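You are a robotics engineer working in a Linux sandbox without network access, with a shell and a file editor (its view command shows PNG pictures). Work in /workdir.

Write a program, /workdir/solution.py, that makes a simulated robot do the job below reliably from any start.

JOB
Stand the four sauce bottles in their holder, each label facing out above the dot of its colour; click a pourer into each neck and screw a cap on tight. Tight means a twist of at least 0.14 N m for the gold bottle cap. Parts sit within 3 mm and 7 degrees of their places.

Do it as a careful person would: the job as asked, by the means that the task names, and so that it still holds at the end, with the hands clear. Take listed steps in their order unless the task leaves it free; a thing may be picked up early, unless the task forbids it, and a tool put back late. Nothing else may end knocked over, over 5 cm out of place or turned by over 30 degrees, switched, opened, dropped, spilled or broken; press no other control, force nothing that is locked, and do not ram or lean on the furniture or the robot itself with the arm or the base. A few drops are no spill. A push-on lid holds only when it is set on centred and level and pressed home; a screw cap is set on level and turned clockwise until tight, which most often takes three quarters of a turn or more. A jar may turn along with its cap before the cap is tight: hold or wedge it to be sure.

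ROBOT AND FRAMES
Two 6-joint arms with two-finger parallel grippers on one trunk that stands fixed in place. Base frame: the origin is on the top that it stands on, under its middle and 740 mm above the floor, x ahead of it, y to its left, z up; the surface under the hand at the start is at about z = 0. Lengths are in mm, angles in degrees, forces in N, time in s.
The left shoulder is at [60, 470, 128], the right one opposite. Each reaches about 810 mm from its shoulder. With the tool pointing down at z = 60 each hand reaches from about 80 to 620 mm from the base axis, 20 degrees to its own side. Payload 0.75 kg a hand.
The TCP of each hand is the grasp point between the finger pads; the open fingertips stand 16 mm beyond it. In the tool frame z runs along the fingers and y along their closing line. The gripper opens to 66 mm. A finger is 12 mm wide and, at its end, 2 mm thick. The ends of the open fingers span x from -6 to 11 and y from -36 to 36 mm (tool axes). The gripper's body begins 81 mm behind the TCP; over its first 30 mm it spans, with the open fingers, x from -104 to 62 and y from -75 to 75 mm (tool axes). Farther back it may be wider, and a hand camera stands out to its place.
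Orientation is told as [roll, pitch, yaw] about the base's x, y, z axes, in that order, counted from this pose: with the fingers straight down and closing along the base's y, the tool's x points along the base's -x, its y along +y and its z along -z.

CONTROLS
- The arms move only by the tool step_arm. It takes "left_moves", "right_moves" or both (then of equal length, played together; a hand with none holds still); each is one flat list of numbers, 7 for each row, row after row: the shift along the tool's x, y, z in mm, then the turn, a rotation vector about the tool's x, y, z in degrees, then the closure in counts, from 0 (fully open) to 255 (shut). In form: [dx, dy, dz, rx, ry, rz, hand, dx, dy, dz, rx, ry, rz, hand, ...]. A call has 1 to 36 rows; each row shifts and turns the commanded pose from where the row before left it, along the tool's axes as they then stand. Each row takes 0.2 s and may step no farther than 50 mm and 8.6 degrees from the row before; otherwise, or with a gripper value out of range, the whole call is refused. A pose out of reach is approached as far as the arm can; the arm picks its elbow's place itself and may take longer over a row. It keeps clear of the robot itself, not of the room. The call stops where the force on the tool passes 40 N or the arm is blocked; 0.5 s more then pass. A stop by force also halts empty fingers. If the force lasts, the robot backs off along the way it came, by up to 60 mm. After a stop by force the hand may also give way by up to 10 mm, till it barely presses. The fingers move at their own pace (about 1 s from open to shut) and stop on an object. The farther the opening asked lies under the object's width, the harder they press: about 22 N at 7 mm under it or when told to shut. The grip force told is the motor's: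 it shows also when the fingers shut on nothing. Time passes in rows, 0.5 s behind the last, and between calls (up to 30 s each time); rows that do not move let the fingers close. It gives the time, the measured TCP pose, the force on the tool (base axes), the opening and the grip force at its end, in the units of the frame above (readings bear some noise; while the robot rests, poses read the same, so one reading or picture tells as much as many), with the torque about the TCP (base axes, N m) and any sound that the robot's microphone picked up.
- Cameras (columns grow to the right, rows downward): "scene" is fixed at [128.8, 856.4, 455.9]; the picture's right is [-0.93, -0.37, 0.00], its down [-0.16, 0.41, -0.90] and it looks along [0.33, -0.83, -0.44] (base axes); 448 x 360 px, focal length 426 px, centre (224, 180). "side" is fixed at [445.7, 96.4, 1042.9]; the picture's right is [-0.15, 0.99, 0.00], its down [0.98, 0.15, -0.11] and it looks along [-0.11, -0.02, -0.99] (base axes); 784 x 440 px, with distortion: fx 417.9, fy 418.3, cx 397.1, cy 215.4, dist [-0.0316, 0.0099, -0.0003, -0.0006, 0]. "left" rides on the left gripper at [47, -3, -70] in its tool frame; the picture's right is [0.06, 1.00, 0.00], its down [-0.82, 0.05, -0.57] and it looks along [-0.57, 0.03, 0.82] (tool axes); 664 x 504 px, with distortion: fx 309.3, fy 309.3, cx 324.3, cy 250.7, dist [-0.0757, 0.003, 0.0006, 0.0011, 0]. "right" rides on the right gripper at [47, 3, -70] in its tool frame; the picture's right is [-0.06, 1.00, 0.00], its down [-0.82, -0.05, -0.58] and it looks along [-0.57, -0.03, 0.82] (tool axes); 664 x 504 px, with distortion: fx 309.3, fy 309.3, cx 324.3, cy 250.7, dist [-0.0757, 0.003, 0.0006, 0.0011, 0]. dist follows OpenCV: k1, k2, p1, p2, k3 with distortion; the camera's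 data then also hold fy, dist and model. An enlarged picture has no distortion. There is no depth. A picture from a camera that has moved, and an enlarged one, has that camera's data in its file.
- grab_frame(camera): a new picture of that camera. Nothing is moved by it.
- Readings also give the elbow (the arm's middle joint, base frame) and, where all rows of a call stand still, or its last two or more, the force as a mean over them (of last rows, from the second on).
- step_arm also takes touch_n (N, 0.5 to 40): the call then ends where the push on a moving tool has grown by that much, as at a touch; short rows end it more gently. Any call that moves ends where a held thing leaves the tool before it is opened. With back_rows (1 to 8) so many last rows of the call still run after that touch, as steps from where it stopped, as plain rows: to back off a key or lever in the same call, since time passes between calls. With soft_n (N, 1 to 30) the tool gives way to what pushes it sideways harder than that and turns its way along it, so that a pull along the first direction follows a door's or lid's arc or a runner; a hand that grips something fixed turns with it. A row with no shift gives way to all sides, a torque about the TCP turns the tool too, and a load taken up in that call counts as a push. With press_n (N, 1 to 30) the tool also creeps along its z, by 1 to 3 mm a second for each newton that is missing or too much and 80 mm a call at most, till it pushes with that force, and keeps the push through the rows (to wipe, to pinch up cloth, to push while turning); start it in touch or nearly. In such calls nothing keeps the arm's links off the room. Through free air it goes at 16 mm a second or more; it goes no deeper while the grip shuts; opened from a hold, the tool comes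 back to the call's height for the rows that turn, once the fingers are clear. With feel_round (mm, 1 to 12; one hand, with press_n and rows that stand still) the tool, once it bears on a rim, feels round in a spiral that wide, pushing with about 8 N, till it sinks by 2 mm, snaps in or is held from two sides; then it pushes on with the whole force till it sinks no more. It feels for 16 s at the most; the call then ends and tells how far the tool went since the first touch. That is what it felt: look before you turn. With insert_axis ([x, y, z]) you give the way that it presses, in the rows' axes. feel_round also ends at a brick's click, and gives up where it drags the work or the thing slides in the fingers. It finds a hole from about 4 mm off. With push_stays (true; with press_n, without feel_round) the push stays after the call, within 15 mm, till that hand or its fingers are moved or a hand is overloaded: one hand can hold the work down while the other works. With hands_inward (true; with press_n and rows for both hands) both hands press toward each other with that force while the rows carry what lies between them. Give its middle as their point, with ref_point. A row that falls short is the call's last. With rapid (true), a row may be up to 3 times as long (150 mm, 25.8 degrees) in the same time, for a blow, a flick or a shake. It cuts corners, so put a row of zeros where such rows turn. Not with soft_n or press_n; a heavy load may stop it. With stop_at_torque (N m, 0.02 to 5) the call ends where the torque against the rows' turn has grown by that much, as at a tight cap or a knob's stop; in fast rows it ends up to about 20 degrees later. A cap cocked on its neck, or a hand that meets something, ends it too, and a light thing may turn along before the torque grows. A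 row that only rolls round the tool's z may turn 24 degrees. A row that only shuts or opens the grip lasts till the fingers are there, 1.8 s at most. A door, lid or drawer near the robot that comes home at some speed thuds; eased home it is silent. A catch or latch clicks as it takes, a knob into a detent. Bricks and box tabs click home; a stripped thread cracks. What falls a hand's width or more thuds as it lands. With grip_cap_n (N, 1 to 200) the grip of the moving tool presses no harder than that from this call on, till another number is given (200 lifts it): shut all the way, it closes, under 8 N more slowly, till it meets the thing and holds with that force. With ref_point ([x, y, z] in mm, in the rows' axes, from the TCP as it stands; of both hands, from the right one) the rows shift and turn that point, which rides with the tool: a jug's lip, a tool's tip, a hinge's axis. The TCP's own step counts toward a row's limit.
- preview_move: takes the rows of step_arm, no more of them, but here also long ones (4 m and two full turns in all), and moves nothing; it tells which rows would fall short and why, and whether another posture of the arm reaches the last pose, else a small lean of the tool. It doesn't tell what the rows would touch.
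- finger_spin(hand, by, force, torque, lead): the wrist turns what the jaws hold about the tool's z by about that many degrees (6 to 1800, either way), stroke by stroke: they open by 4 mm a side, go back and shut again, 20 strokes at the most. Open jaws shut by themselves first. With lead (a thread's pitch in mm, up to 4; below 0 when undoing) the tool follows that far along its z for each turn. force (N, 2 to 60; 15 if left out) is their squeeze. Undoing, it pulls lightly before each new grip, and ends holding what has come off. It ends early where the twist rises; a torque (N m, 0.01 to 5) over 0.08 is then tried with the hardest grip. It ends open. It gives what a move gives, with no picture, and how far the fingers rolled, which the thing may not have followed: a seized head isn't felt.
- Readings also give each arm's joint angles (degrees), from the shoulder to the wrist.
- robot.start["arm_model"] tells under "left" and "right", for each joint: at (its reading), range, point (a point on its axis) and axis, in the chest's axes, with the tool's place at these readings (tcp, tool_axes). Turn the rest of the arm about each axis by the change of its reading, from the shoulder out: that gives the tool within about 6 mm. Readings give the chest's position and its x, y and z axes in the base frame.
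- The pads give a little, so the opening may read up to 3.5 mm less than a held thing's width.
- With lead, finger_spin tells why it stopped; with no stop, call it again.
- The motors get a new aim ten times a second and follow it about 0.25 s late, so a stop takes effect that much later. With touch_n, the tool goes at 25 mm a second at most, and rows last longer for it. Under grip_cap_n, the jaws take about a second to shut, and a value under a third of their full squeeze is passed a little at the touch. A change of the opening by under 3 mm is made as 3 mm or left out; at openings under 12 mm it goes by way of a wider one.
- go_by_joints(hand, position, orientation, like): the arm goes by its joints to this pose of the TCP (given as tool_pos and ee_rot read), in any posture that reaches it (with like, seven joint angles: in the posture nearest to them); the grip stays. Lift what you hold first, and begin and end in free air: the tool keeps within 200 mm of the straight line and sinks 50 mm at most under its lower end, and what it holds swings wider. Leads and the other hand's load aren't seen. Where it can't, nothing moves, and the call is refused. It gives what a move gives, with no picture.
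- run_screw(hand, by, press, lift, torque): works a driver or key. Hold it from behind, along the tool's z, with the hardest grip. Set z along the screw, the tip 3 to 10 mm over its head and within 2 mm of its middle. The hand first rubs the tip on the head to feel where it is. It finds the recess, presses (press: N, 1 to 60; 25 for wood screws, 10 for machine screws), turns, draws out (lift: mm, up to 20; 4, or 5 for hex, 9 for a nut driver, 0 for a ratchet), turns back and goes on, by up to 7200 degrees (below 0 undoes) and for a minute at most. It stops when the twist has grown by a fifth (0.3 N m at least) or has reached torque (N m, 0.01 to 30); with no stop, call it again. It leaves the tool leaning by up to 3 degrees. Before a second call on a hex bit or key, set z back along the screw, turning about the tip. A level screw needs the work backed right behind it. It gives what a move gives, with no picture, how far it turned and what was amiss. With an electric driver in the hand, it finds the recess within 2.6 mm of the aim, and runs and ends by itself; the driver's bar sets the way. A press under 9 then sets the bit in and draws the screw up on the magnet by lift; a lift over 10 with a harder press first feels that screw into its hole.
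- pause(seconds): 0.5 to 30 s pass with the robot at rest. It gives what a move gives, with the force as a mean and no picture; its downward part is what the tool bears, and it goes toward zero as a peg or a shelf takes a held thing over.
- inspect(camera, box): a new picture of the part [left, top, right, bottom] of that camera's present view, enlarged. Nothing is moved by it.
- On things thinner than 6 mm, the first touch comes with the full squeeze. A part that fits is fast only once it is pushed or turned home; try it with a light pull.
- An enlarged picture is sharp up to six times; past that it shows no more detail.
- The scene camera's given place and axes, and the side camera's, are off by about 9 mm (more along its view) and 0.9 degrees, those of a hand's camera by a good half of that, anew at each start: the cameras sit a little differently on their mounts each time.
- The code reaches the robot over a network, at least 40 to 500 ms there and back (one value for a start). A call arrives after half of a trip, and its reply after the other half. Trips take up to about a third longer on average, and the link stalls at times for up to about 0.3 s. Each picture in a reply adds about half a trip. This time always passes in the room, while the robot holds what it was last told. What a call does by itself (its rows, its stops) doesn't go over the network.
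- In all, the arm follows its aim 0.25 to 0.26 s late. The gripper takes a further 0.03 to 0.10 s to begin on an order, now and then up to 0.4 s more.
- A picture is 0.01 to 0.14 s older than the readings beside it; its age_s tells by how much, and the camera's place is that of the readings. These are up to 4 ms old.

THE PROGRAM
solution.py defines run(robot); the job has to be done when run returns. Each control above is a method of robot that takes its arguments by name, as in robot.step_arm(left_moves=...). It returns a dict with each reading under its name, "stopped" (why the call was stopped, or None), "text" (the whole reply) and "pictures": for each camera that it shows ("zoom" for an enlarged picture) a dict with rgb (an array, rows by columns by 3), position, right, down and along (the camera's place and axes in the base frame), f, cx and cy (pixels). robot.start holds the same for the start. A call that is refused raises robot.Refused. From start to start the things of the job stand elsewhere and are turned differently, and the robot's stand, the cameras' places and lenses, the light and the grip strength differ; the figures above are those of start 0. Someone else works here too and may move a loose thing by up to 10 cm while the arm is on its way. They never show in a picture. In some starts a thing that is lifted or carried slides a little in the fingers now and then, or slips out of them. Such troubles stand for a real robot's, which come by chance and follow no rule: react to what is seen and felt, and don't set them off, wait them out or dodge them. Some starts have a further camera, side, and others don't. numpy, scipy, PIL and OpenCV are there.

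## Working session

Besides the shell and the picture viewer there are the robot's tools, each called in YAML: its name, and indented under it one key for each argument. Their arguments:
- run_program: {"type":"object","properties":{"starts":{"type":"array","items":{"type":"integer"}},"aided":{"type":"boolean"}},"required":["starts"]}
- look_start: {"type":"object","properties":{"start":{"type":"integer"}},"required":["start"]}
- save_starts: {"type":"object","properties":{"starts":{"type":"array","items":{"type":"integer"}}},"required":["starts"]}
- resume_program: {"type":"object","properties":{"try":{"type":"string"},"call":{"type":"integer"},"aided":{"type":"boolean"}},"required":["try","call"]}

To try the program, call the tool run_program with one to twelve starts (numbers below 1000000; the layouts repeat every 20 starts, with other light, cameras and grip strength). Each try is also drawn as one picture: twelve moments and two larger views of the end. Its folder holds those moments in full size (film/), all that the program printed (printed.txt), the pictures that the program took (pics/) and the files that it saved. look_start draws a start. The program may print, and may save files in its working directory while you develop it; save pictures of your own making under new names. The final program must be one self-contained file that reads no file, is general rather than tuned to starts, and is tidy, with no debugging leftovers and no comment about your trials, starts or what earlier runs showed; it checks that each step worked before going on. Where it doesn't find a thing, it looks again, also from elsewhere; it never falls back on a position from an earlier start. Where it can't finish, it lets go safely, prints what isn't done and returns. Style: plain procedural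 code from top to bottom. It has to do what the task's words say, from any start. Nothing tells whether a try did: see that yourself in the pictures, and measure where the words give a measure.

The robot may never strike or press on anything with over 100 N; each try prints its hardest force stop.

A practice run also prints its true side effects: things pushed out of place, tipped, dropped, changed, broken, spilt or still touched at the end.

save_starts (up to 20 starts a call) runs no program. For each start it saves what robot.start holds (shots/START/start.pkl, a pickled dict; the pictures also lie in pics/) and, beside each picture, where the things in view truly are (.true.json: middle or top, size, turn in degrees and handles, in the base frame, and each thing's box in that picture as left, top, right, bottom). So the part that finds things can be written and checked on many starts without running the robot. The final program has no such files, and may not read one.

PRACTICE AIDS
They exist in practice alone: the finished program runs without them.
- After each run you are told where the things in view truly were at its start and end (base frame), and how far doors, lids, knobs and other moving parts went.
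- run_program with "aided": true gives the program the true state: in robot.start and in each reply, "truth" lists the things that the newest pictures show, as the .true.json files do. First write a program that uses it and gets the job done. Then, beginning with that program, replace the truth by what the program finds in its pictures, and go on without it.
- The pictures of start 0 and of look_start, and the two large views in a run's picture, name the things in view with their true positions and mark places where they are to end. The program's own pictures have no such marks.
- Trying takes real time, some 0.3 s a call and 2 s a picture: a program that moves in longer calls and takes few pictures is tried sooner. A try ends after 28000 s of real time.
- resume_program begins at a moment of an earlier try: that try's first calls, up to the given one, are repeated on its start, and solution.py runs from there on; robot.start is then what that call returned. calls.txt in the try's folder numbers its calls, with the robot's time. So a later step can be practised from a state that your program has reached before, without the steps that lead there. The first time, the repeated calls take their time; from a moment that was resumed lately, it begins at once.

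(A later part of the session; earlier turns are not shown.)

run_program:
  starts: [135,155,157,160,163,164,166,169,171,173,174,178]
  aided: true

```text
start 135: the program ran to its end; ended at 1354 s after 607 calls; force stops 0; side effects: none; picture: runs/031_start135/film.png
truly, at the start (base frame, mm): oak bottle holder middle [427.0, -33.0, 16.0], turned -87.0 degrees; chocolate sauce bottle middle [182.0, -164.0, 52.0], turned 91.0 degrees; raspberry sauce bottle middle [353.0, 314.0, 52.0], turned -74.0 degrees; lemon sauce bottle middle [220.0, 0.0, 52.0], turned 51.0 degrees; blueberry sauce bottle middle [282.0, 171.0, 52.0], turned 42.0 degrees; white pourer middle [590.0, 399.0, 12.0], turned -83.0 degrees; white pourer middle [455.0, 275.0, 12.0], turned 167.0 degrees; white pourer middle [296.0, 63.0, 12.0], turned 115.0 degrees; white pourer middle [539.0, 279.0, 12.0], turned 90.0 degrees; gold bottle cap middle [507.0, -4.0, 16.0], turned 97.0 degrees; gold bottle cap middle [517.0, -314.0, 16.0], turned 10.0 degrees; gold bottle cap middle [280.0, -323.0, 16.0], turned -119.0 degrees; gold bottle cap middle [335.0, -188.0, 16.0], turned 166.0 degrees; bottling leaflet middle [645.0, 12.0, 133.0], turned -91.0 degrees
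truly, at the end (base frame, mm): oak bottle holder middle [409.0, -20.0, 16.0], turned -82.0 degrees; chocolate sauce bottle middle [393.0, 90.0, 62.0], turned -82.0 degrees; raspberry sauce bottle middle [403.0, 17.0, 62.0], turned -82.0 degrees; lemon sauce bottle middle [414.0, -57.0, 62.0], turned -83.0 degrees; blueberry sauce bottle middle [424.0, -130.0, 62.0], turned -83.0 degrees; white pourer middle [403.0, 17.0, 117.0], turned 25.0 degrees; white pourer middle [393.0, 90.0, 117.0], turned -54.0 degrees; white pourer middle [414.0, -57.0, 117.0], turned 102.0 degrees; white pourer middle [424.0, -130.0, 117.0], turned -170.0 degrees; gold bottle cap middle [393.0, 90.0, 116.0], turned 176.0 degrees; gold bottle cap middle [424.0, -130.0, 116.0], turned -161.0 degrees; gold bottle cap middle [414.0, -57.0, 116.0], turned 73.0 degrees; gold bottle cap middle [403.0, 17.0, 116.0], turned -59.0 degrees
Done: four bottles stand in the holder, with pourers clicked in and caps tight.
troubles: ['a pourer is not where it was']

start 155: the program ran to its end; ended at 1225 s after 560 calls; force stops 0; side effects: none; picture: runs/031_start155/film.png
truly, at the start (base frame, mm): oak bottle holder middle [427.0, -33.0, 16.0], turned -87.0 degrees; chocolate sauce bottle middle [181.0, -164.0, 52.0], turned 91.0 degrees; raspberry sauce bottle middle [353.0, 313.0, 52.0], turned -74.0 degrees; lemon sauce bottle middle [220.0, 0.0, 52.0], turned 51.0 degrees; blueberry sauce bottle middle [282.0, 170.0, 52.0], turned 42.0 degrees; white pourer middle [590.0, 399.0, 12.0], turned -83.0 degrees; white pourer middle [455.0, 275.0, 12.0], turned 167.0 degrees; white pourer middle [296.0, 63.0, 12.0], turned 115.0 degrees; white pourer middle [540.0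, 278.0, 12.0], turned 90.0 degrees; gold bottle cap middle [507.0, -4.0, 16.0], turned 97.0 degrees; gold bottle cap middle [517.0, -314.0, 16.0], turned 10.0 degrees; gold bottle cap middle [280.0, -323.0, 16.0], turned -119.0 degrees; gold bottle cap middle [335.0, -188.0, 16.0], turned 166.0 degrees; bottling leaflet middle [645.0, 12.0, 133.0], turned -91.0 degrees
truly, at the end (base frame, mm): oak bottle holder middle [407.0, -17.0, 16.0], turned -83.0 degrees; chocolate sauce bottle middle [392.0, 93.0, 62.0], turned -83.0 degrees; raspberry sauce bottle middle [401.0, 20.0, 62.0], turned -83.0 degrees; lemon sauce bottle middle [411.0, -54.0, 62.0], turned -84.0 degrees; blueberry sauce bottle middle [420.0, -127.0, 62.0], turned -83.0 degrees; white pourer middle [401.0, 20.0, 117.0], turned 27.0 degrees; white pourer middle [392.0, 93.0, 117.0], turned -54.0 degrees; white pourer middle [411.0, -54.0, 117.0], turned 114.0 degrees; white pourer middle [420.0, -127.0, 117.0], turned 100.0 degrees; gold bottle cap middle [392.0, 93.0, 116.0], turned -153.0 degrees; gold bottle cap middle [420.0, -127.0, 116.0], turned -160.0 degrees; gold bottle cap middle [411.0, -54.0, 116.0], turned 61.0 degrees; gold bottle cap middle [401.0, 20.0, 116.0], turned -134.0 degrees
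Done: four bottles stand in the holder, with pourers clicked in and caps tight.
troubles: []

start 157: the program ran to its end; ended at 1330 s after 579 calls; force stops 0; side effects: none; picture: runs/031_start157/film.png
truly, at the start (base frame, mm): oak bottle holder middle [389.0, 32.0, 16.0], turned 146.0 degrees; chocolate sauce bottle middle [576.0, -173.0, 52.0], turned -112.0 degrees; raspberry sauce bottle middle [438.0, 367.0, 52.0], turned -59.0 degrees; lemon sauce bottle middle [384.0, -149.0, 52.0], turned -20.0 degrees; blueberry sauce bottle middle [524.0, 421.0, 52.0], turned 109.0 degrees; white pourer middle [212.0, 368.0, 12.0], turned -2.0 degrees; white pourer middle [249.0, 187.0, 12.0], turned 69.0 degrees; white pourer middle [437.0, 188.0, 12.0], turned 11.0 degrees; white pourer middle [266.0, 314.0, 12.0], turned -148.0 degrees; gold bottle cap middle [481.0, -132.0, 16.0], turned -155.0 degrees; gold bottle cap middle [523.0, -263.0, 16.0], turned -70.0 degrees; gold bottle cap middle [469.0, -206.0, 16.0], turned -98.0 degrees; gold bottle cap middle [161.0, -70.0, 16.0], turned -161.0 degrees; bottling leaflet middle [658.0, 118.0, 133.0], turned -91.0 degrees
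truly, at the end (base frame, mm): oak bottle holder middle [376.0, 20.0, 16.0], turned 140.0 degrees; chocolate sauce bottle middle [460.0, -52.0, 62.0], turned 139.0 degrees; raspberry sauce bottle middle [404.0, -4.0, 62.0], turned 137.0 degrees; lemon sauce bottle middle [347.0, 44.0, 62.0], turned 140.0 degrees; blueberry sauce bottle middle [291.0, 91.0, 62.0], turned 139.0 degrees; white pourer middle [347.0, 44.0, 117.0], turned 132.0 degrees; white pourer middle [460.0, -52.0, 117.0], turned -43.0 degrees; white pourer middle [404.0, -4.0, 117.0], turned -102.0 degrees; white pourer middle [291.0, 91.0, 117.0], turned -18.0 degrees; gold bottle cap middle [291.0, 91.0, 116.0], turned 5.0 degrees; gold bottle cap middle [404.0, -4.0, 116.0], turned 114.0 degrees; gold bottle cap middle [460.0, -52.0, 116.0], turned 65.0 degrees; gold bottle cap middle [347.0, 44.0, 116.0], turned -12.0 degrees
Done: four bottles stand in the holder, with pourers clicked in and caps tight.
troubles: []

start 160: the program ran to its end; ended at 1249 s after 521 calls; force stops 0; side effects: none; picture: runs/031_start160/film.png
truly, at the start (base frame, mm): oak bottle holder middle [279.0, 167.0, 16.0], turned 5.0 degrees; chocolate sauce bottle middle [382.0, 40.0, 52.0], turned -35.0 degrees; raspberry sauce bottle middle [415.0, 331.0, 52.0], turned 150.0 degrees; lemon sauce bottle middle [423.0, -207.0, 52.0], turned -32.0 degrees; blueberry sauce bottle middle [668.0, 256.0, 52.0], turned -114.0 degrees; white pourer middle [203.0, 404.0, 12.0], turned -167.0 degrees; white pourer middle [549.0, 384.0, 12.0], turned 173.0 degrees; white pourer middle [486.0, 223.0, 12.0], turned 14.0 degrees; white pourer middle [332.0, 301.0, 12.0], turned -139.0 degrees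; gold bottle cap middle [474.0, 54.0, 16.0], turned 38.0 degrees; gold bottle cap middle [381.0, -50.0, 16.0], turned 118.0 degrees; gold bottle cap middle [279.0, -246.0, 16.0], turned -43.0 degrees; gold bottle cap middle [311.0, -62.0, 16.0], turned -65.0 degrees; bottling leaflet middle [650.0, -5.0, 133.0], turned -93.0 degrees
truly, at the end (base frame, mm): oak bottle holder middle [279.0, 167.0, 16.0], turned 5.0 degrees; chocolate sauce bottle middle [169.0, 157.0, 62.0], turned 3.0 degrees; raspberry sauce bottle middle [243.0, 164.0, 62.0], turned 2.0 degrees; lemon sauce bottle middle [316.0, 170.0, 62.0], turned 3.0 degrees; blueberry sauce bottle middle [390.0, 177.0, 62.0], turned 3.0 degrees; white pourer middle [243.0, 164.0, 117.0], turned -40.0 degrees; white pourer middle [390.0, 177.0, 117.0], turned 69.0 degrees; white pourer middle [169.0, 157.0, 117.0], turned -23.0 degrees; gold bottle cap middle [169.0, 157.0, 116.0], turned -117.0 degrees; gold bottle cap middle [316.0, 170.0, 116.0], turned -89.0 degrees; gold bottle cap middle [390.0, 177.0, 116.0], turned 178.0 degrees; gold bottle cap middle [243.0, 164.0, 116.0], turned 109.0 degrees
Done: four bottles stand in the holder, with pourers clicked in and caps tight.
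troubles: ['there is no room for the hand at a cap', 'there is no room for the hand at a cap']

start 163: the program ran to its end; ended at 1295 s after 601 calls; force stops 0; side effects: none; picture: runs/031_start163/film.png
truly, at the start (base frame, mm): oak bottle holder middle [266.0, -60.0, 16.0], turned 91.0 degrees; chocolate sauce bottle middle [409.0, -2.0, 52.0], turned -138.0 degrees; raspberry sauce bottle middle [379.0, 154.0, 52.0], turned 72.0 degrees; lemon sauce bottle middle [412.0, -266.0, 52.0], turned -98.0 degrees; blueberry sauce bottle middle [439.0, 298.0, 52.0], turned 12.0 degrees; white pourer middle [287.0, 300.0, 12.0], turned -70.0 degrees; white pourer middle [157.0, 85.0, 12.0], turned -51.0 degrees; white pourer middle [542.0, 238.0, 12.0], turned 168.0 degrees; white pourer middle [397.0, 68.0, 12.0], turned -7.0 degrees; gold bottle cap middle [475.0, -351.0, 16.0], turned 147.0 degrees; gold bottle cap middle [313.0, -276.0, 16.0], turned -110.0 degrees; gold bottle cap middle [391.0, -110.0, 16.0], turned -74.0 degrees; gold bottle cap middle [386.0, -366.0, 16.0], turned -39.0 degrees
truly, at the end (base frame, mm): oak bottle holder middle [266.0, -60.0, 16.0], turned 91.0 degrees; chocolate sauce bottle middle [267.0, -171.0, 62.0], turned 89.0 degrees; raspberry sauce bottle middle [266.0, -97.0, 62.0], turned 89.0 degrees; lemon sauce bottle middle [266.0, -23.0, 62.0], turned 89.0 degrees; blueberry sauce bottle middle [265.0, 51.0, 62.0], turned 89.0 degrees; white pourer middle [265.0, 51.0, 117.0], turned 58.0 degrees; white pourer middle [267.0, -171.0, 117.0], turned 142.0 degrees; white pourer middle [266.0, -23.0, 117.0], turned -39.0 degrees; white pourer middle [266.0, -97.0, 117.0], turned 168.0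 degrees; gold bottle cap middle [266.0, -23.0, 116.0], turned -9.0 degrees; gold bottle cap middle [266.0, -97.0, 116.0], turned 27.0 degrees; gold bottle cap middle [265.0, 51.0, 116.0], turned -21.0 degrees; gold bottle cap middle [267.0, -171.0, 116.0], turned 156.0 degrees
Done: four bottles stand in the holder, with pourers clicked in and caps tight.
troubles: ['the left arm was stopped: stopped in row 6 (left hand): the held thing left the tool; the commanded pose is now the measured one']

start 164: the program ran to its end; ended at 1535 s after 625 calls; force stops 0; side effects: none; picture: runs/031_start164/film.png
truly, at the start (base frame, mm): oak bottle holder middle [261.0, 9.0, 16.0], turned 128.0 degrees; chocolate sauce bottle middle [432.0, -107.0, 52.0], turned -103.0 degrees; raspberry sauce bottle middle [344.0, 215.0, 52.0], turned -67.0 degrees; lemon sauce bottle middle [280.0, -362.0, 52.0], turned -157.0 degrees; blueberry sauce bottle middle [101.0, 203.0, 52.0], turned -154.0 degrees; white pourer middle [432.0, 69.0, 12.0], turned -162.0 degrees; white pourer middle [435.0, 283.0, 12.0], turned -8.0 degrees; white pourer middle [241.0, 236.0, 12.0], turned 75.0 degrees; white pourer middle [403.0, 350.0, 12.0], turned 171.0 degrees; gold bottle cap middle [206.0, -192.0, 16.0], turned 16.0 degrees; gold bottle cap middle [300.0, -209.0, 16.0], turned -3.0 degrees; gold bottle cap middle [389.0, -230.0, 16.0], turned 104.0 degrees; gold bottle cap middle [91.0, -320.0, 16.0], turned -74.0 degrees; bottling leaflet middle [602.0, 15.0, 133.0], turned -92.0 degrees
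truly, at the end (base frame, mm): oak bottle holder middle [261.0, 9.0, 16.0], turned 128.0 degrees; chocolate sauce bottle middle [328.0, -79.0, 62.0], turned 125.0 degrees; raspberry sauce bottle middle [283.0, -21.0, 62.0], turned 125.0 degrees; lemon sauce bottle middle [238.0, 38.0, 62.0], turned 126.0 degrees; blueberry sauce bottle middle [193.0, 97.0, 62.0], turned 126.0 degrees; white pourer middle [328.0, -79.0, 117.0], turned -16.0 degrees; white pourer middle [283.0, -21.0, 117.0], turned -33.0 degrees; white pourer middle [238.0, 38.0, 117.0], turned -167.0 degrees; white pourer middle [193.0, 97.0, 117.0], turned -83.0 degrees; gold bottle cap middle [328.0, -79.0, 116.0], turned 155.0 degrees; gold bottle cap middle [283.0, -21.0, 116.0], turned 175.0 degrees; gold bottle cap middle [238.0, 38.0, 116.0], turned 168.0 degrees; gold bottle cap middle [193.0, 97.0, 116.0], turned -80.0 degrees
Done: four bottles stand in the holder, with pourers clicked in and caps tight.
troubles: ['a pourer is not where it was', 'the fingers missed a pourer']

start 166: the program ran to its end; ended at 1615 s after 630 calls; force stops 0; side effects: none; picture: runs/031_start166/film.png
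truly, at the start (base frame, mm): oak bottle holder middle [245.0, -190.0, 16.0], turned 3.0 degrees; chocolate sauce bottle middle [467.0, -282.0, 52.0], turned -11.0 degrees; raspberry sauce bottle middle [306.0, 96.0, 52.0], turned 28.0 degrees; lemon sauce bottle middle [259.0, -308.0, 52.0], turned -24.0 degrees; blueberry sauce bottle middle [391.0, 245.0, 52.0], turned -150.0 degrees; white pourer middle [139.0, 205.0, 12.0], turned -20.0 degrees; white pourer middle [303.0, 406.0, 12.0], turned -76.0 degrees; white pourer middle [175.0, 139.0, 12.0], turned 3.0 degrees; white pourer middle [537.0, 345.0, 12.0], turned -80.0 degrees; gold bottle cap middle [233.0, 48.0, 16.0], turned -17.0 degrees; gold bottle cap middle [341.0, -70.0, 16.0], turned 93.0 degrees; gold bottle cap middle [202.0, -50.0, 16.0], turned 94.0 degrees; gold bottle cap middle [410.0, -17.0, 16.0], turned -41.0 degrees; bottling leaflet middle [584.0, 14.0, 133.0], turned -96.0 degrees
truly, at the end (base frame, mm): oak bottle holder middle [266.0, -196.0, 16.0], turned 6.0 degrees; chocolate sauce bottle middle [155.0, -208.0, 62.0], turned 4.0 degrees; raspberry sauce bottle middle [229.0, -200.0, 62.0], turned 4.0 degrees; lemon sauce bottle middle [303.0, -192.0, 62.0], turned 4.0 degrees; blueberry sauce bottle middle [376.0, -183.0, 62.0], turned 5.0 degrees; white pourer middle [229.0, -200.0, 117.0], turned 91.0 degrees; white pourer middle [303.0, -192.0, 117.0], turned 26.0 degrees; white pourer middle [155.0, -208.0, 117.0], turned -177.0 degrees; white pourer middle [376.0, -183.0, 117.0], turned 5.0 degrees; gold bottle cap middle [376.0, -183.0, 116.0], turned 110.0 degrees; gold bottle cap middle [155.0, -208.0, 116.0], turned -99.0 degrees; gold bottle cap middle [229.0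, -200.0, 116.0], turned -124.0 degrees; gold bottle cap middle [303.0, -192.0, 116.0], turned -73.0 degrees
Done: four bottles stand in the holder, with pourers clicked in and caps tight.
troubles: ['the right arm was stopped: stopped in row 7 (right hand): the held thing left the tool; the commanded pose is now the measured one', 'the right arm was stopped: stopped in row 7 (right hand): the held thing left the tool; the commanded pose is now the measured one']

start 169: the program ran to its end; ended at 1227 s after 509 calls; force stops 0; side effects: none; picture: runs/031_start169/film.png
truly, at the start (base frame, mm): oak bottle holder middle [363.0, 93.0, 16.0], turned -178.0 degrees; chocolate sauce bottle middle [464.0, -81.0, 52.0], turned -111.0 degrees; raspberry sauce bottle middle [307.0, 230.0, 52.0], turned -2.0 degrees; lemon sauce bottle middle [327.0, -41.0, 52.0], turned -138.0 degrees; blueberry sauce bottle middle [578.0, 362.0, 52.0], turned 180.0 degrees; white pourer middle [439.0, 320.0, 12.0], turned 43.0 degrees; white pourer middle [247.0, 365.0, 12.0], turned 27.0 degrees; white pourer middle [459.0, 188.0, 12.0], turned -54.0 degrees; white pourer middle [473.0, 384.0, 12.0], turned -5.0 degrees; gold bottle cap middle [448.0, -278.0, 16.0], turned -41.0 degrees; gold bottle cap middle [497.0, -150.0, 16.0], turned 88.0 degrees; gold bottle cap middle [321.0, -271.0, 16.0], turned -73.0 degrees; gold bottle cap middle [356.0, -122.0, 16.0], turned 46.0 degrees; bottling leaflet middle [652.0, 70.0, 133.0], turned -91.0 degrees
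truly, at the end (base frame, mm): oak bottle holder middle [349.0, 109.0, 16.0], turned -170.0 degrees; chocolate sauce bottle middle [458.0, 129.0, 62.0], turned -172.0 degrees; raspberry sauce bottle middle [385.0, 116.0, 62.0], turned -172.0 degrees; lemon sauce bottle middle [312.0, 103.0, 62.0], turned -172.0 degrees; blueberry sauce bottle middle [240.0, 89.0, 62.0], turned -172.0 degrees; white pourer middle [385.0, 116.0, 117.0], turned 170.0 degrees; white pourer middle [458.0, 129.0, 117.0], turned 163.0 degrees; white pourer middle [240.0, 89.0, 117.0], turned 113.0 degrees; white pourer middle [312.0, 103.0, 117.0], turned 118.0 degrees; gold bottle cap middle [240.0, 89.0, 116.0], turned -131.0 degrees; gold bottle cap middle [385.0, 116.0, 116.0], turned -34.0 degrees; gold bottle cap middle [312.0, 103.0, 116.0], turned -179.0 degrees; gold bottle cap middle [458.0, 129.0, 116.0], turned -44.0 degrees
Done: four bottles stand in the holder, with pourers clicked in and caps tight.
troubles: []

start 171: the program ran to its end; ended at 1393 s after 601 calls; force stops 1, the hardest at 40 N; side effects: none; picture: runs/031_start171/film.png
truly, at the start (base frame, mm): oak bottle holder middle [294.0, -69.0, 16.0], turned 170.0 degrees; chocolate sauce bottle middle [335.0, -446.0, 52.0], turned 150.0 degrees; raspberry sauce bottle middle [388.0, 160.0, 52.0], turned 156.0 degrees; lemon sauce bottle middle [440.0, -225.0, 52.0], turned -128.0 degrees; blueberry sauce bottle middle [402.0, 248.0, 52.0], turned 32.0 degrees; white pourer middle [450.0, 183.0, 12.0], turned -87.0 degrees; white pourer middle [612.0, 250.0, 12.0], turned 4.0 degrees; white pourer middle [162.0, 341.0, 12.0], turned 73.0 degrees; white pourer middle [284.0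, 159.0, 12.0], turned 148.0 degrees; gold bottle cap middle [144.0, -248.0, 16.0], turned -26.0 degrees; gold bottle cap middle [267.0, -299.0, 16.0], turned 154.0 degrees; gold bottle cap middle [326.0, -167.0, 16.0], turned 171.0 degrees; gold bottle cap middle [248.0, -235.0, 16.0], turned 23.0 degrees; bottling leaflet middle [594.0, -49.0, 133.0], turned -86.0 degrees
truly, at the end (base frame, mm): oak bottle holder middle [294.0, -69.0, 16.0], turned 170.0 degrees; chocolate sauce bottle middle [403.0, -87.0, 62.0], turned 168.0 degrees; raspberry sauce bottle middle [330.0, -75.0, 62.0], turned 168.0 degrees; lemon sauce bottle middle [258.0, -62.0, 62.0], turned 168.0 degrees; blueberry sauce bottle middle [184.0, -50.0, 62.0], turned 168.0 degrees; white pourer middle [184.0, -50.0, 117.0], turned 72.0 degrees; white pourer middle [258.0, -62.0, 117.0], turned -32.0 degrees; white pourer middle [403.0, -87.0, 117.0], turned 25.0 degrees; gold bottle cap middle [403.0, -87.0, 116.0], turned 106.0 degrees; gold bottle cap middle [330.0, -75.0, 116.0], turned -67.0 degrees; gold bottle cap middle [184.0, -50.0, 116.0], turned 89.0 degrees; gold bottle cap middle [258.0, -62.0, 116.0], turned -158.0 degrees
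Done: four bottles stand in the holder, with pourers clicked in and caps tight.
troubles: ['a bottle does not go into its pocket']

start 173: the program ran to its end; ended at 1621 s after 717 calls; force stops 0; side effects: pourer on the floor; picture: runs/031_start173/film.png
truly, at the start (base frame, mm): oak bottle holder middle [273.0, 7.0, 16.0], turned 19.0 degrees; chocolate sauce bottle middle [542.0, -233.0, 52.0], turned 23.0 degrees; raspberry sauce bottle middle [425.0, 401.0, 52.0], turned 46.0 degrees; lemon sauce bottle middle [302.0, -130.0, 52.0], turned -92.0 degrees; blueberry sauce bottle middle [337.0, 219.0, 52.0], turned 27.0 degrees; white pourer middle [471.0, 204.0, 12.0], turned -178.0 degrees; white pourer middle [359.0, 340.0, 12.0], turned 67.0 degrees; white pourer middle [185.0, 404.0, 12.0], turned -9.0 degrees; white pourer middle [496.0, 480.0, 12.0], turned 79.0 degrees; gold bottle cap middle [455.0, -294.0, 16.0], turned 48.0 degrees; gold bottle cap middle [305.0, -213.0, 16.0], turned -49.0 degrees; gold bottle cap middle [389.0, -275.0, 16.0], turned 130.0 degrees; gold bottle cap middle [493.0, -161.0, 16.0], turned 11.0 degrees; bottling leaflet middle [618.0, 153.0, 133.0], turned -90.0 degrees
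truly, at the end (base frame, mm): oak bottle holder middle [285.0, 8.0, 16.0], turned 31.0 degrees; chocolate sauce bottle middle [408.0, -172.0, 52.0], turned 30.0 degrees; raspberry sauce bottle middle [253.0, -11.0, 62.0], turned 29.0 degrees; lemon sauce bottle middle [302.0, -130.0, 52.0], turned -92.0 degrees; blueberry sauce bottle middle [380.0, 66.0, 62.0], turned 29.0 degrees; white pourer middle [471.0, 204.0, 12.0], turned -178.0 degrees; white pourer middle [253.0, -11.0, 117.0], turned -172.0 degrees; white pourer middle [380.0, 66.0, 117.0], turned 121.0 degrees; white pourer middle [-112.0, 1341.0, -727.0], turned -6.0 degrees; gold bottle cap middle [455.0, -294.0, 16.0], turned 48.0 degrees; gold bottle cap middle [380.0, 66.0, 116.0], turned -110.0 degrees; gold bottle cap middle [253.0, -11.0, 116.0], turned -34.0 degrees; gold bottle cap middle [493.0, -161.0, 16.0], turned 11.0 degrees
Not done: the bottle at the brown dot, the pourer at the brown dot, the cap at the brown dot, the bottle at the yellow dot, the pourer at the yellow dot, the cap at the yellow dot - troubles: the left arm was stopped: stopped in row 10 (left hand): the held thing left the tool; the commanded pose is now the measured one; the left arm was stopped: stopped in row 7 (left hand): the held thing left the tool; the commanded pose is now the measured one; the left arm was stopped: stopped in row 8 (left hand): the held thing left the tool; the commanded pose is now the measured one; a bottle does not go into its pocket
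troubles: ['the left arm was stopped: stopped in row 10 (left hand): the held thing left the tool; the commanded pose is now the measured one', 'the left arm was stopped: stopped in row 7 (left hand): the held thing left the tool; the commanded pose is now the measured one', 'the left arm was stopped: stopped in row 8 (left hand): the held thing left the tool; the commanded pose is now the measured one', 'a bottle does not go into its pocket']

start 174: the program ran to its end; ended at 1417 s after 531 calls; force stops 0; side effects: none; picture: runs/031_start174/film.png
truly, at the start (base frame, mm): oak bottle holder middle [230.0, 187.0, 16.0], turned 3.0 degrees; chocolate sauce bottle middle [298.0, 35.0, 52.0], turned 6.0 degrees; raspberry sauce bottle middle [150.0, 320.0, 52.0], turned -72.0 degrees; lemon sauce bottle middle [365.0, -39.0, 52.0], turned -35.0 degrees; blueberry sauce bottle middle [483.0, 417.0, 52.0], turned 152.0 degrees; white pourer middle [311.0, 398.0, 12.0], turned 176.0 degrees; white pourer middle [410.0, 418.0, 12.0], turned 81.0 degrees; white pourer middle [236.0, 315.0, 12.0], turned -72.0 degrees; white pourer middle [362.0, 399.0, 12.0], turned 81.0 degrees; gold bottle cap middle [206.0, -69.0, 16.0], turned -66.0 degrees; gold bottle cap middle [178.0, -269.0, 16.0], turned 8.0 degrees; gold bottle cap middle [381.0, -134.0, 16.0], turned 125.0 degrees; gold bottle cap middle [316.0, -333.0, 16.0], turned 0.0 degrees; bottling leaflet middle [555.0, 66.0, 133.0], turned -89.0 degrees
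truly, at the end (base frame, mm): oak bottle holder middle [266.0, 203.0, 16.0], turned -9.0 degrees; chocolate sauce bottle middle [156.0, 220.0, 62.0], turned -11.0 degrees; raspberry sauce bottle middle [229.0, 208.0, 62.0], turned -11.0 degrees; lemon sauce bottle middle [303.0, 197.0, 62.0], turned -11.0 degrees; blueberry sauce bottle middle [376.0, 185.0, 62.0], turned -11.0 degrees; white pourer middle [156.0, 220.0, 117.0], turned -82.0 degrees; white pourer middle [376.0, 185.0, 117.0], turned -145.0 degrees; white pourer middle [229.0, 208.0, 117.0], turned -18.0 degrees; white pourer middle [303.0, 197.0, 117.0], turned -171.0 degrees; gold bottle cap middle [156.0, 220.0, 116.0], turned 98.0 degrees; gold bottle cap middle [303.0, 197.0, 116.0], turned -151.0 degrees; gold bottle cap middle [229.0, 208.0, 116.0], turned -63.0 degrees; gold bottle cap middle [376.0, 185.0, 116.0], turned -126.0 degrees
Done: four bottles stand in the holder, with pourers clicked in and caps tight.
troubles: ['a bottle has been turned']

start 178: the program ran to its end; ended at 1144 s after 527 calls; force stops 0; side effects: none; picture: runs/031_start178/film.png
truly, at the start (base frame, mm): oak bottle holder middle [361.0, 199.0, 16.0], turned -84.0 degrees; chocolate sauce bottle middle [353.0, -279.0, 52.0], turned -123.0 degrees; raspberry sauce bottle middle [480.0, 151.0, 52.0], turned -83.0 degrees; lemon sauce bottle middle [481.0, -273.0, 52.0], turned -114.0 degrees; blueberry sauce bottle middle [470.0, 339.0, 52.0], turned 28.0 degrees; white pourer middle [259.0, 166.0, 12.0], turned -166.0 degrees; white pourer middle [85.0, 181.0, 12.0], turned -41.0 degrees; white pourer middle [272.0, 393.0, 12.0], turned 123.0 degrees; white pourer middle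 [448.0, 252.0, 12.0], turned 46.0 degrees; gold bottle cap middle [411.0, -34.0, 16.0], turned -55.0 degrees; gold bottle cap middle [406.0, -122.0, 16.0], turned 146.0 degrees; gold bottle cap middle [468.0, 63.0, 16.0], turned 38.0 degrees; gold bottle cap middle [173.0, 19.0, 16.0], turned -35.0 degrees; bottling leaflet middle [656.0, 22.0, 133.0], turned -90.0 degrees
truly, at the end (base frame, mm): oak bottle holder middle [361.0, 199.0, 16.0], turned -84.0 degrees; chocolate sauce bottle middle [350.0, 310.0, 62.0], turned -87.0 degrees; raspberry sauce bottle middle [357.0, 236.0, 62.0], turned -85.0 degrees; lemon sauce bottle middle [364.0, 162.0, 62.0], turned -87.0 degrees; blueberry sauce bottle middle [372.0, 88.0, 62.0], turned -86.0 degrees; white pourer middle [357.0, 236.0, 117.0], turned 92.0 degrees; white pourer middle [372.0, 88.0, 117.0], turned 72.0 degrees; white pourer middle [350.0, 310.0, 117.0], turned -106.0 degrees; white pourer middle [364.0, 162.0, 117.0], turned -170.0 degrees; gold bottle cap middle [364.0, 162.0, 116.0], turned 149.0 degrees; gold bottle cap middle [372.0, 88.0, 116.0], turned -12.0 degrees; gold bottle cap middle [350.0, 310.0, 116.0], turned -149.0 degrees; gold bottle cap middle [357.0, 236.0, 116.0], turned -151.0 degrees
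Done: four bottles stand in the holder, with pourers clicked in and caps tight.
troubles: []
```

```bash
cd /workdir && grep -vE "^\s*[0-9]+ +(  trim|  step|  cap|  closed)" runs/031_start173/say.txt | cut -c1-230 | head -120
```

```text
45 survey [276.51   6.88   0.  ] 18.93 shift [ 3.51 -0.12  0.  ]
45 stock h(277,7) l(525,152) w(980,0) w(0,918) w(0,-878) b(306,-131) b(430,401) b(546,-233) b(340,219) p(192,402) p(476,203) p(502,480) p(365,339) c(460,-294) c(498,-161) c(395,-276) c(309,-213)
45 dots 18.93 [0 1 2 3]
45 == done [0 0 0 0] clock 96.70
45 PICK holder left [276.51   6.88   0.  ] lean 0 cost 6
47   locate holder [276.9    6.37   0.48] [208 0.76] err [ 0.4 -0.5  0.5] tilt 0 dyaw -0
49   locate holder [276.33   6.56   0.22] [145 0.54] err [-0.2 -0.3  0.2] tilt 0 dyaw -0
58   let go at [289.79   7.23   0.52] [-8.70 16.30 5.40]
62   locate holder [289.67   7.3    0.02] [209 0.77] err [ 0.2 -0.6  0. ] tilt 0 dyaw 0
62 == done [0 0 0 0] clock 153.90
67 label [ 305.79 -131.37   -0.  ] [ 0.5 -1.2  0.   0. ] [ 0.34 -1.27] err [ 0.3 -1.3 -0. ] tilt 0 dyaw 0
72 label [429.71 400.96  -0.  ] [ 0.52 -0.6  -0.6  -0.6 ] [1.07 0.19] err [ 1.2  0.1 -0. ] tilt 0 dyaw 0
75 label [ 548.03 -236.78   -0.  ] [ 0.6  0.   0.  -0.6] [0.38 0.1 ] err [ 2.5 -3.7 -0. ] tilt 0 dyaw 0
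81 label [342.37 218.7   -0.  ] [ 0.6 -0.6 -0.6 -0.6] [-0.23  0.78] err [ 1.9 -0.2 -0. ] tilt 0 dyaw 1
81 PICK bottle left [342.37 218.7   -0.  ] lean 0 cost 3
84   locate bottle [341.61 218.75  -0.  ] 0.98 err [ 1.1 -0.1 -0. ] tilt 0 dyaw 0
86   locate bottle [341.82 218.35  -0.3 ] 0.98 err [ 1.3 -0.5 -0.3] tilt 0 dyaw 0
91   in hand [ 1.78 -0.15 63.91] lean 1.5 1.00 w 42.50 at [318.14  28.11 163.79] err [ 0.6 -1.8  0.8] tilt 1 dyaw 1
91   locate holder [289.7    7.    -0.01] [158 0.61] err [ 0.2 -0.9 -0. ] tilt 0 dyaw 0
94   in hand [ 1.56 -0.16 63.96] lean 0.5 0.93 w 42.50 at [385.32  65.07  41.42] err [ 0.8 -0.8  0.4] tilt 1 dyaw 0
96   in hand [ 1.44 -0.14 63.97] lean 0.3 0.93 w 42.50 at [385.45  64.49  10.32] err [ 0.9 -1.4  0.3] tilt 0 dyaw 1
96   let go at [385.45  64.49  10.32] None
100   locate bottle [385.15  65.12   9.99] 0.97 err [ 0.6 -0.8 -0. ] tilt 0 dyaw 1
103 label [386.36  64.27   9.99] [ 0.85  0.    0.   -0.6 ] [-0.16  0.73] err [ 1.8 -1.6 -0. ] tilt 0 dyaw 2
103 == done [0 0 0 1] clock 253.00
103 PICK bottle left [429.71 400.96  -0.  ] lean 0 cost 3
106   locate bottle [430.21 400.99  -0.  ] 0.96 err [ 1.7  0.1 -0. ] tilt 0 dyaw -2
108   locate bottle [430.4  400.56  -0.18] 0.95 err [ 1.9 -0.3 -0.2] tilt 0 dyaw -1
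111 TROUBLE the left arm was stopped: stopped in row 10 (left hand): the held thing left the tool; the commanded pose is now the measured one 0.95 [79 0.90]
111 == done [0 0 0 1] clock 272.70
111   let go at [429.84 399.21 153.35] [3.80 -1.10 2.40]
145 EXAMINE bottle [492. 476.   0.] -> [fallen bottle [492.85 482.35   0.  ] 90 yaw 54] 0.88 err [3.3 0.5 0. ] tilt 90 dyaw 128
170 stock h(291,7) l(525,152) w(980,0) w(0,918) w(0,-878) b(386,64) b(306,-131) b(545,-233) p(365,339) p(474,203) p(191,403) c(497,-161) c(459,-294) c(393,-274) c(310,-213) Fb(493,482)
170 RAISE fallen bottle 90 swing lean after 48 [435. 410.   0.] 90.00
170 PICK fallen bottle left [492.85 482.35   0.  ] lean 42 cost 8
173   locate fallen bottle [493.26 480.86   1.39] 0.91 err [ 3.7 -1.   1.4] tilt 90 dyaw -178
175   locate fallen bottle [493.26 480.86   1.39] 0.87 err [ 3.7 -1.   1.4] tilt 90 dyaw -178
177 SET DOWN [435. 410.   0.]
178 TROUBLE the left arm was stopped: stopped in row 7 (left hand): the held thing left the tool; the commanded pose is now the measured one 0.87 [33 0.49]
178 == done [0 0 0 1] clock 413.20
178   let go at [461.22 440.   130.82] [4.80 0.70 1.60]
212 EXAMINE bottle [495. 470.   0.] -> [fallen bottle [495.   473.25   0.  ] 90 yaw 66] 0.88 err [ 3.5 -0.6  0. ] tilt 90 dyaw 157
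237 stock h(291,7) l(525,152) w(980,0) w(0,918) w(0,-878) b(386,65) b(306,-132) b(546,-233) p(475,203) p(365,340) p(191,404) c(498,-161) c(460,-294) c(392,-275) c(309,-213) Fb(495,473)
237 RAISE fallen bottle 90 relay lean after 21 [435. 410.   0.] 30.00
237 PICK fallen bottle left [495.   473.25   0.  ] lean 21 cost 3
240   locate fallen bottle [492.92 473.25   0.13] 0.84 err [ 1.4 -0.6  0.1] tilt 90 dyaw -137
242   locate fallen bottle [492.92 473.25   0.13] 0.84 err [ 1.4 -0.6  0.1] tilt 90 dyaw -137
244 SET DOWN [435. 410.   0.]
247   in hand [-4.93  0.   27.94] lean 0.3 0.84 w 42.50 at [434.09 410.2   33.29] err [ 0.6 -0.7  0.3] tilt 90 dyaw -165
249   let go at [434.88 409.64  -0.29] [4.70 0.30 8.80]
252 == done [0 0 0 1] clock 572.00
284 EXAMINE bottle [435. 407.   0.] -> [fallen bottle [436.57 409.37   0.  ] 90 yaw 30] 0.86 err [ 3.1 -0.5  0. ] tilt 90 dyaw 150
309 stock h(291,7) l(525,152) w(980,0) w(0,918) w(0,-878) b(385,64) b(305,-131) b(547,-233) p(365,339) p(191,403) p(476,202) c(498,-161) c(460,-294) c(395,-276) c(310,-213) Fb(437,409)
309 RAISE fallen bottle 90 swing lean after 48 [435. 410.   0.] 90.00
309 PICK fallen bottle left [436.57 409.37   0.  ] lean 42 cost 5
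312   locate fallen bottle [436.57 409.37   0.  ] 0.91 err [ 3.1 -0.5  0. ] tilt 90 dyaw -180
314   locate fallen bottle [436.57 409.37   0.  ] 0.94 err [ 3.1 -0.5  0. ] tilt 90 dyaw -180
316 SET DOWN [435. 410.   0.]
320   in hand [-35.71   0.    46.66] lean 0.5 0.94 w 42.50 at [433.77 406.69  34.29] err [ 1.3 -1.2  1.3] tilt 1 dyaw -0
322   let go at [435.08 409.15   0.79] [3.40 -4.00 7.40]
325 == done [0 0 0 1] clock 725.50
357 EXAMINE bottle [432. 410.   0.] -> [bottle [434.13 410.14  -0.  ] 0 yaw 3] 0.92 err [ 1.6 -0.7 -0. ] tilt 0 dyaw -91
382 stock h(290,7) l(525,152) w(980,0) w(0,918) w(0,-878) b(385,64) b(306,-132) b(546,-233) p(476,203) p(364,340) p(191,404) c(498,-161) c(460,-294) c(395,-276) c(309,-213) b(434,410)
387 label [434.37 410.12  -0.  ] [ 0.59 -0.45 -0.59 -0.6 ] [1.05 0.19] err [ 1.9 -0.8 -0. ] tilt 0 dyaw -0
387 PICK bottle left [434.37 410.12  -0.  ] lean 0 cost 3
389   locate bottle [434.35 410.33  -0.  ] 0.94 err [ 1.8 -0.6 -0. ] tilt 0 dyaw 0
391   locate bottle [434.62 410.47  -0.4 ] 0.98 err [ 2.1 -0.4 -0.4] tilt 0 dyaw -1
394 TROUBLE the left arm was stopped: stopped in row 8 (left hand): the held thing left the tool; the commanded pose is now the measured one 0.98 [87 0.98]
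394 == done [0 0 0 1] clock 871.20
394   let go at [434.11 409.5  114.61] [-1.30 -0.40 0.50]
428 EXAMINE bottle [441. 404.   0.] -> [bottle [440.68 402.08  -0.  ] 0 yaw 84] 0.95 err [ 2.2 -0.8 -0. ] tilt 0 dyaw -86
453 stock h(291,7) l(525,152) w(980,0) w(0,918) w(0,-878) b(386,65) b(306,-131) b(546,-234) p(365,340) p(191,404) p(476,203) c(498,-162) c(460,-294) c(394,-274) c(310,-212) b(441,402)
458 label [439.34 402.3   -0.  ] [ 0.6  -0.54 -0.6  -0.6 ] [1.27 0.21] err [ 0.8 -0.6 -0. ] tilt 0 dyaw 0
458 PICK bottle left [439.34 402.3   -0.  ] lean 0 cost 3
460   locate bottle [440.33 402.34  -0.  ] 0.92 err [ 1.8 -0.5 -0. ] tilt 0 dyaw 0
462   locate bottle [440.51 402.35  -0.13] 0.97 err [ 2.  -0.5 -0.1] tilt 0 dyaw 0
467   in hand [ 1.87  0.1  62.44] lean 0.8 0.99 w 42.50 at [321.86  28.4  156.94] err [ 0.3 -0.5  0.9] tilt 1 dyaw -0
467   locate holder [290.38   6.76   0.08] [117 0.46] err [ 0.9 -1.1  0.1] tilt 0 dyaw 0
470   in hand [ 1.66  0.09 62.48] lean 0.1 0.99 w 42.50 at [258.43 -11.55  42.12] err [ 0.9 -0.4  0.1] tilt 0 dyaw -0
472   in hand [ 1.51  0.09 62.47] lean 0.1 0.99 w 42.50 at [258.5  -12.89  10.09] err [-0.  -0.8  0.1] tilt 0 dyaw 0
472   let go at [258.5  -12.89  10.09] None
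476   locate bottle [258.03 -12.5   10.08] 1.00 err [-0.5 -0.4  0.1] tilt 0 dyaw 0
479 label [260.16 -14.94  10.08] [0.85 0.   0.   0.  ] [1.17 0.31] err [ 1.6 -2.8  0.1] tilt 0 dyaw -0
479 == done [0 1 0 1] clock 1049.20
479 PICK bottle right [ 546.37 -233.57    0.  ] lean 0 cost 4
481   locate bottle [ 546.64 -233.45   -0.  ] 0.93 err [ 1.1 -0.3 -0. ] tilt 0 dyaw -1
483   locate bottle [ 547.06 -233.13   -1.05] 0.95 err [ 1.6 -0.  -1.1] tilt 0 dyaw -1
490   in hand [ 1.49  0.61 66.45] lean 1.7 0.64 w 42.50 at [ 229.77 -115.26  151.7 ] err [0.3 0.9 0.7] tilt 1 dyaw -1
490   locate holder [289.9    7.36  -0.14] [61 0.23] err [ 0.4 -0.5 -0.1] tilt 0 dyaw 0
493   in hand [ 1.52  0.58 66.47] lean 1.7 0.78 w 42.50 at [186.4  -49.43  49.99] err [-1.1  0.7  1. ] tilt 1 dyaw -1
496   in hand [ 7.88 -0.08 64.73] lean 5.8 0.85 w 42.50 at [189.37 -50.34  31.28] err [-4.1 -1.2  3.3] tilt 6 dyaw 1
498   in hand [-6.02  0.21 63.47] lean 8.3 0.90 w 42.90 at [193.63 -48.9   30.6 ] err [6.1 5.2 3.6] tilt 8 dyaw 0
498 TROUBLE a bottle does not go into its pocket 0.90 [26 0.25]
498 == done [0 1 0 1] clock 1096.50
498 SET DOWN [ 405. -175.    0.]
502   in hand [-3.06  0.33 63.34] lean 0.5 0.83 w 42.50 at [ 405.14 -177.46   34.46] err [-1.4 -1.3  1.5] tilt 4 dyaw 0
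504   let go at [ 408.47 -173.66    0.53] [10.20 7.70 11.00]
539 EXAMINE bottle [ 414. -175.    0.] -> [bottle [ 412.15 -171.54   -0.  ] 0 yaw 29] 0.53 err [ 0.6  0.6 -0. ] tilt 0 dyaw -30
565 stock h(289,7) l(525,152) w(980,0) w(0,918) w(0,-878) b(384,64) b(257,-12) b(305,-131) p(365,339) p(476,203) p(191,404) c(458,-293) c(496,-161) c(395,-276) c(310,-213) b(412,-172)
565 PICK pourer left [365.01 339.34  -0.  ] lean 0 cost 2
568   locate pourer [364.14 339.25  -0.  ] 1.00 err [ 1.6 -0.6 -0. ] tilt 0
570   locate pourer [363.99 339.43  -0.58] 1.00 err [ 1.5 -0.5 -0.6] tilt 0
575   in hand [ 2.5  -0.   29.68] lean 0.9 0.96 w 12.10 at [256.48  12.7  162.73] err [-0.   0.8 -0.3] tilt 0
575   locate bottle [257.08 -11.85   9.68] 0.97 err [ 0.6  0.3 -0.3] tilt 0 dyaw -0
578   in hand [ 2.61 -0.02 29.58] lean 0.2 0.88 w 12.10 at [256.61 -12.44 120.53] err [0.1 0.7 0.5] tilt 1
580   let go at [256.33 -14.73 105.15] [2.40 -5.30 3.50]
583   locate pourer [256.71 -11.66 105.52] 0.97 err [0.2 0.5 0.5] tilt 0
583 == done [0 2 0 1] clock 1277.80
583 PICK pourer left [190.97 403.94  -0.  ] lean 0 cost 7
585   locate pourer [190.82 404.69  -0.  ] 1.00 err [ 2.3  0.8 -0. ] tilt 0
587   locate pourer [190.97 404.5   -1.36] 1.00 err [ 2.5  0.6 -1.4] tilt 0
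594   in hand [ 0.06 -0.01 27.22] lean 1.8 0.91 w 12.10 at [378.01  87.96 168.05] err [0.5 0.1 0. ] tilt 1
594   locate bottle [384.21  65.4    9.69] 0.97 err [ 0.7 -0.5 -0.3] tilt 0 dyaw 1
597   in hand [ 0.12 -0.08 27.11] lean 0.4 0.80 w 12.10 at [385.75  65.26 119.16] err [0.2 0.4 0.2] tilt 2
603   let go at [386.78  60.87 105.72] [1.00 -1.80 1.80]
606   locate pourer [384.02  64.44 105.86] 0.98 err [ 0.5 -0.4  0.9] tilt 0
606 == done [0 2 0 2] clock 1326.10
606 PICK cap right [ 394.62 -276.46   -0.  ] lean 0 cost 3
610   locate cap [ 394.13 -275.72    0.  ] 0.92 err [ 1.6 -0.6  0. ] tilt 0
612   locate cap [ 393.34 -275.21    0.14] 0.87 err [ 0.8 -0.1  0.1] tilt 0
```

View /workdir/runs/031_start173/film.png

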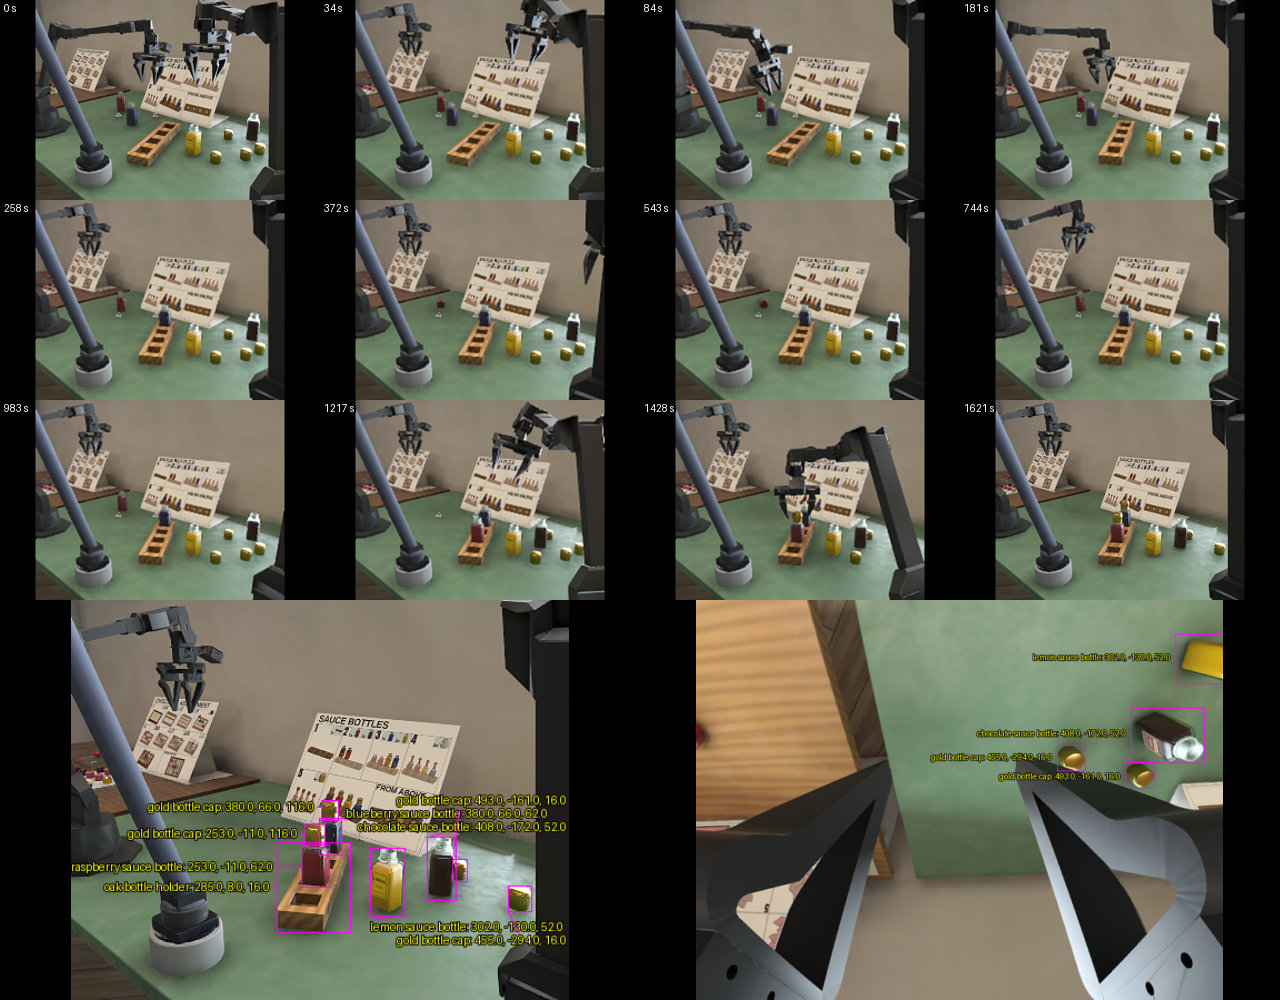

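```bash
cd /workdir && awk '$1>=483 && $1<=504' runs/031_start173/say.txt | cut -c1-420; echo ------; grep -n "TROUBLE" runs/031_start171/say.txt; n=$(grep "TROUBLE" runs/031_start171/say.txt | head -1 | cut -d' ' -f1); awk -v n=$n '$1>=n-16 && $1<=n+8' runs/031_start171/say.txt | cut -c1-420
```

```text
483   locate bottle [ 547.06 -233.13   -1.05] 0.95 err [ 1.6 -0.  -1.1] tilt 0 dyaw -1
486   trim [ 0.48  0.06 -0.71] 2
487   closed 42.50 24.90
490   in hand [ 1.49  0.61 66.45] lean 1.7 0.64 w 42.50 at [ 229.77 -115.26  151.7 ] err [0.3 0.9 0.7] tilt 1 dyaw -1
490   locate holder [289.9    7.36  -0.14] [61 0.23] err [ 0.4 -0.5 -0.1] tilt 0 dyaw 0
493   in hand [ 1.52  0.58 66.47] lean 1.7 0.78 w 42.50 at [186.4  -49.43  49.99] err [-1.1  0.7  1. ] tilt 1 dyaw -1
494   trim [0.4  0.44 0.34] 1
496   in hand [ 7.88 -0.08 64.73] lean 5.8 0.85 w 42.50 at [189.37 -50.34  31.28] err [-4.1 -1.2  3.3] tilt 6 dyaw 1
497   step {'press_n': 12, 'feel_round': 4} roll 37 foot [181.92 -56.4   29.49] tq 0.02 w 42.90 the right tool went since the first touch: [-7.8, -5.0, -1.6]
498   in hand [-6.02  0.21 63.47] lean 8.3 0.90 w 42.90 at [193.63 -48.9   30.6 ] err [6.1 5.2 3.6] tilt 8 dyaw 0
498 TROUBLE a bottle does not go into its pocket 0.90 [26 0.25]
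498 == done [0 1 0 1] clock 1096.50
498 SET DOWN [ 405. -175.    0.]
502   in hand [-3.06  0.33 63.34] lean 0.5 0.83 w 42.50 at [ 405.14 -177.46   34.46] err [-1.4 -1.3  1.5] tilt 4 dyaw 0
504   let go at [ 408.47 -173.66    0.53] [10.20 7.70 11.00]
------
59:146 TROUBLE a bottle does not go into its pocket 0.85 [68 0.65]
130   locate bottle [240.2   50.77   1.92] 0.97 err [1.5 0.6 1.9] tilt 0 dyaw 0
132   trim [-0.48  0.73  0.13] 1
133   closed 42.60 33.00
136   in hand [ 4.1  -1.16 67.84] lean 0.6 0.81 w 42.60 at [ 317.04 -155.5   147.17] err [-1.6 -3.6 -0.8] tilt 1 dyaw -0
136   locate holder [296.73 -73.51  -1.46] [79 0.31] err [ 0.1  0.4 -1.5] tilt 0 dyaw -0
140   in hand [ 4.   -1.11 67.83] lean 0.1 0.83 w 42.60 at [334.17 -79.65  44.24] err [ 0.5 -1.8  0.2] tilt 1 dyaw -0
142   trim [0.44 0.38 1.94] 2
144   in hand [ 3.49 -0.39 67.32] lean 1.7 0.85 w 42.50 at [336.87 -76.45  31.18] err [ 2.2 -0.6  0.2] tilt 1 dyaw -0
145   step {'press_n': 12, 'feel_round': 4} roll 68 foot [336.42 -79.69  27.81] tq 0.03 w 42.50 the right tool went since the first touch: [-0.7, -3.1, -3.6] | stopped in row 10 (right hand): it sank and bears again, or is held from two sides; the commanded pose is now the measured one
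146   in hand [ 2.81 -0.06 67.22] lean 1.1 0.85 w 42.50 at [337.15 -79.5   27.93] err [ 2.5 -0.6  0.9] tilt 2 dyaw -0
146 TROUBLE a bottle does not go into its pocket 0.85 [68 0.65]
146 == done [1 0 1 0] clock 316.20
146 SET DOWN [ 165. -160.    0.]
150   in hand [ 3.18 -0.03 67.23] lean 0.1 0.66 w 42.50 at [ 163.49 -158.43   33.84] err [-0.2  2.4 -1.2] tilt 3 dyaw 0
152   let go at [ 165.37 -158.99   -0.06] [1.50 1.50 3.80]
```

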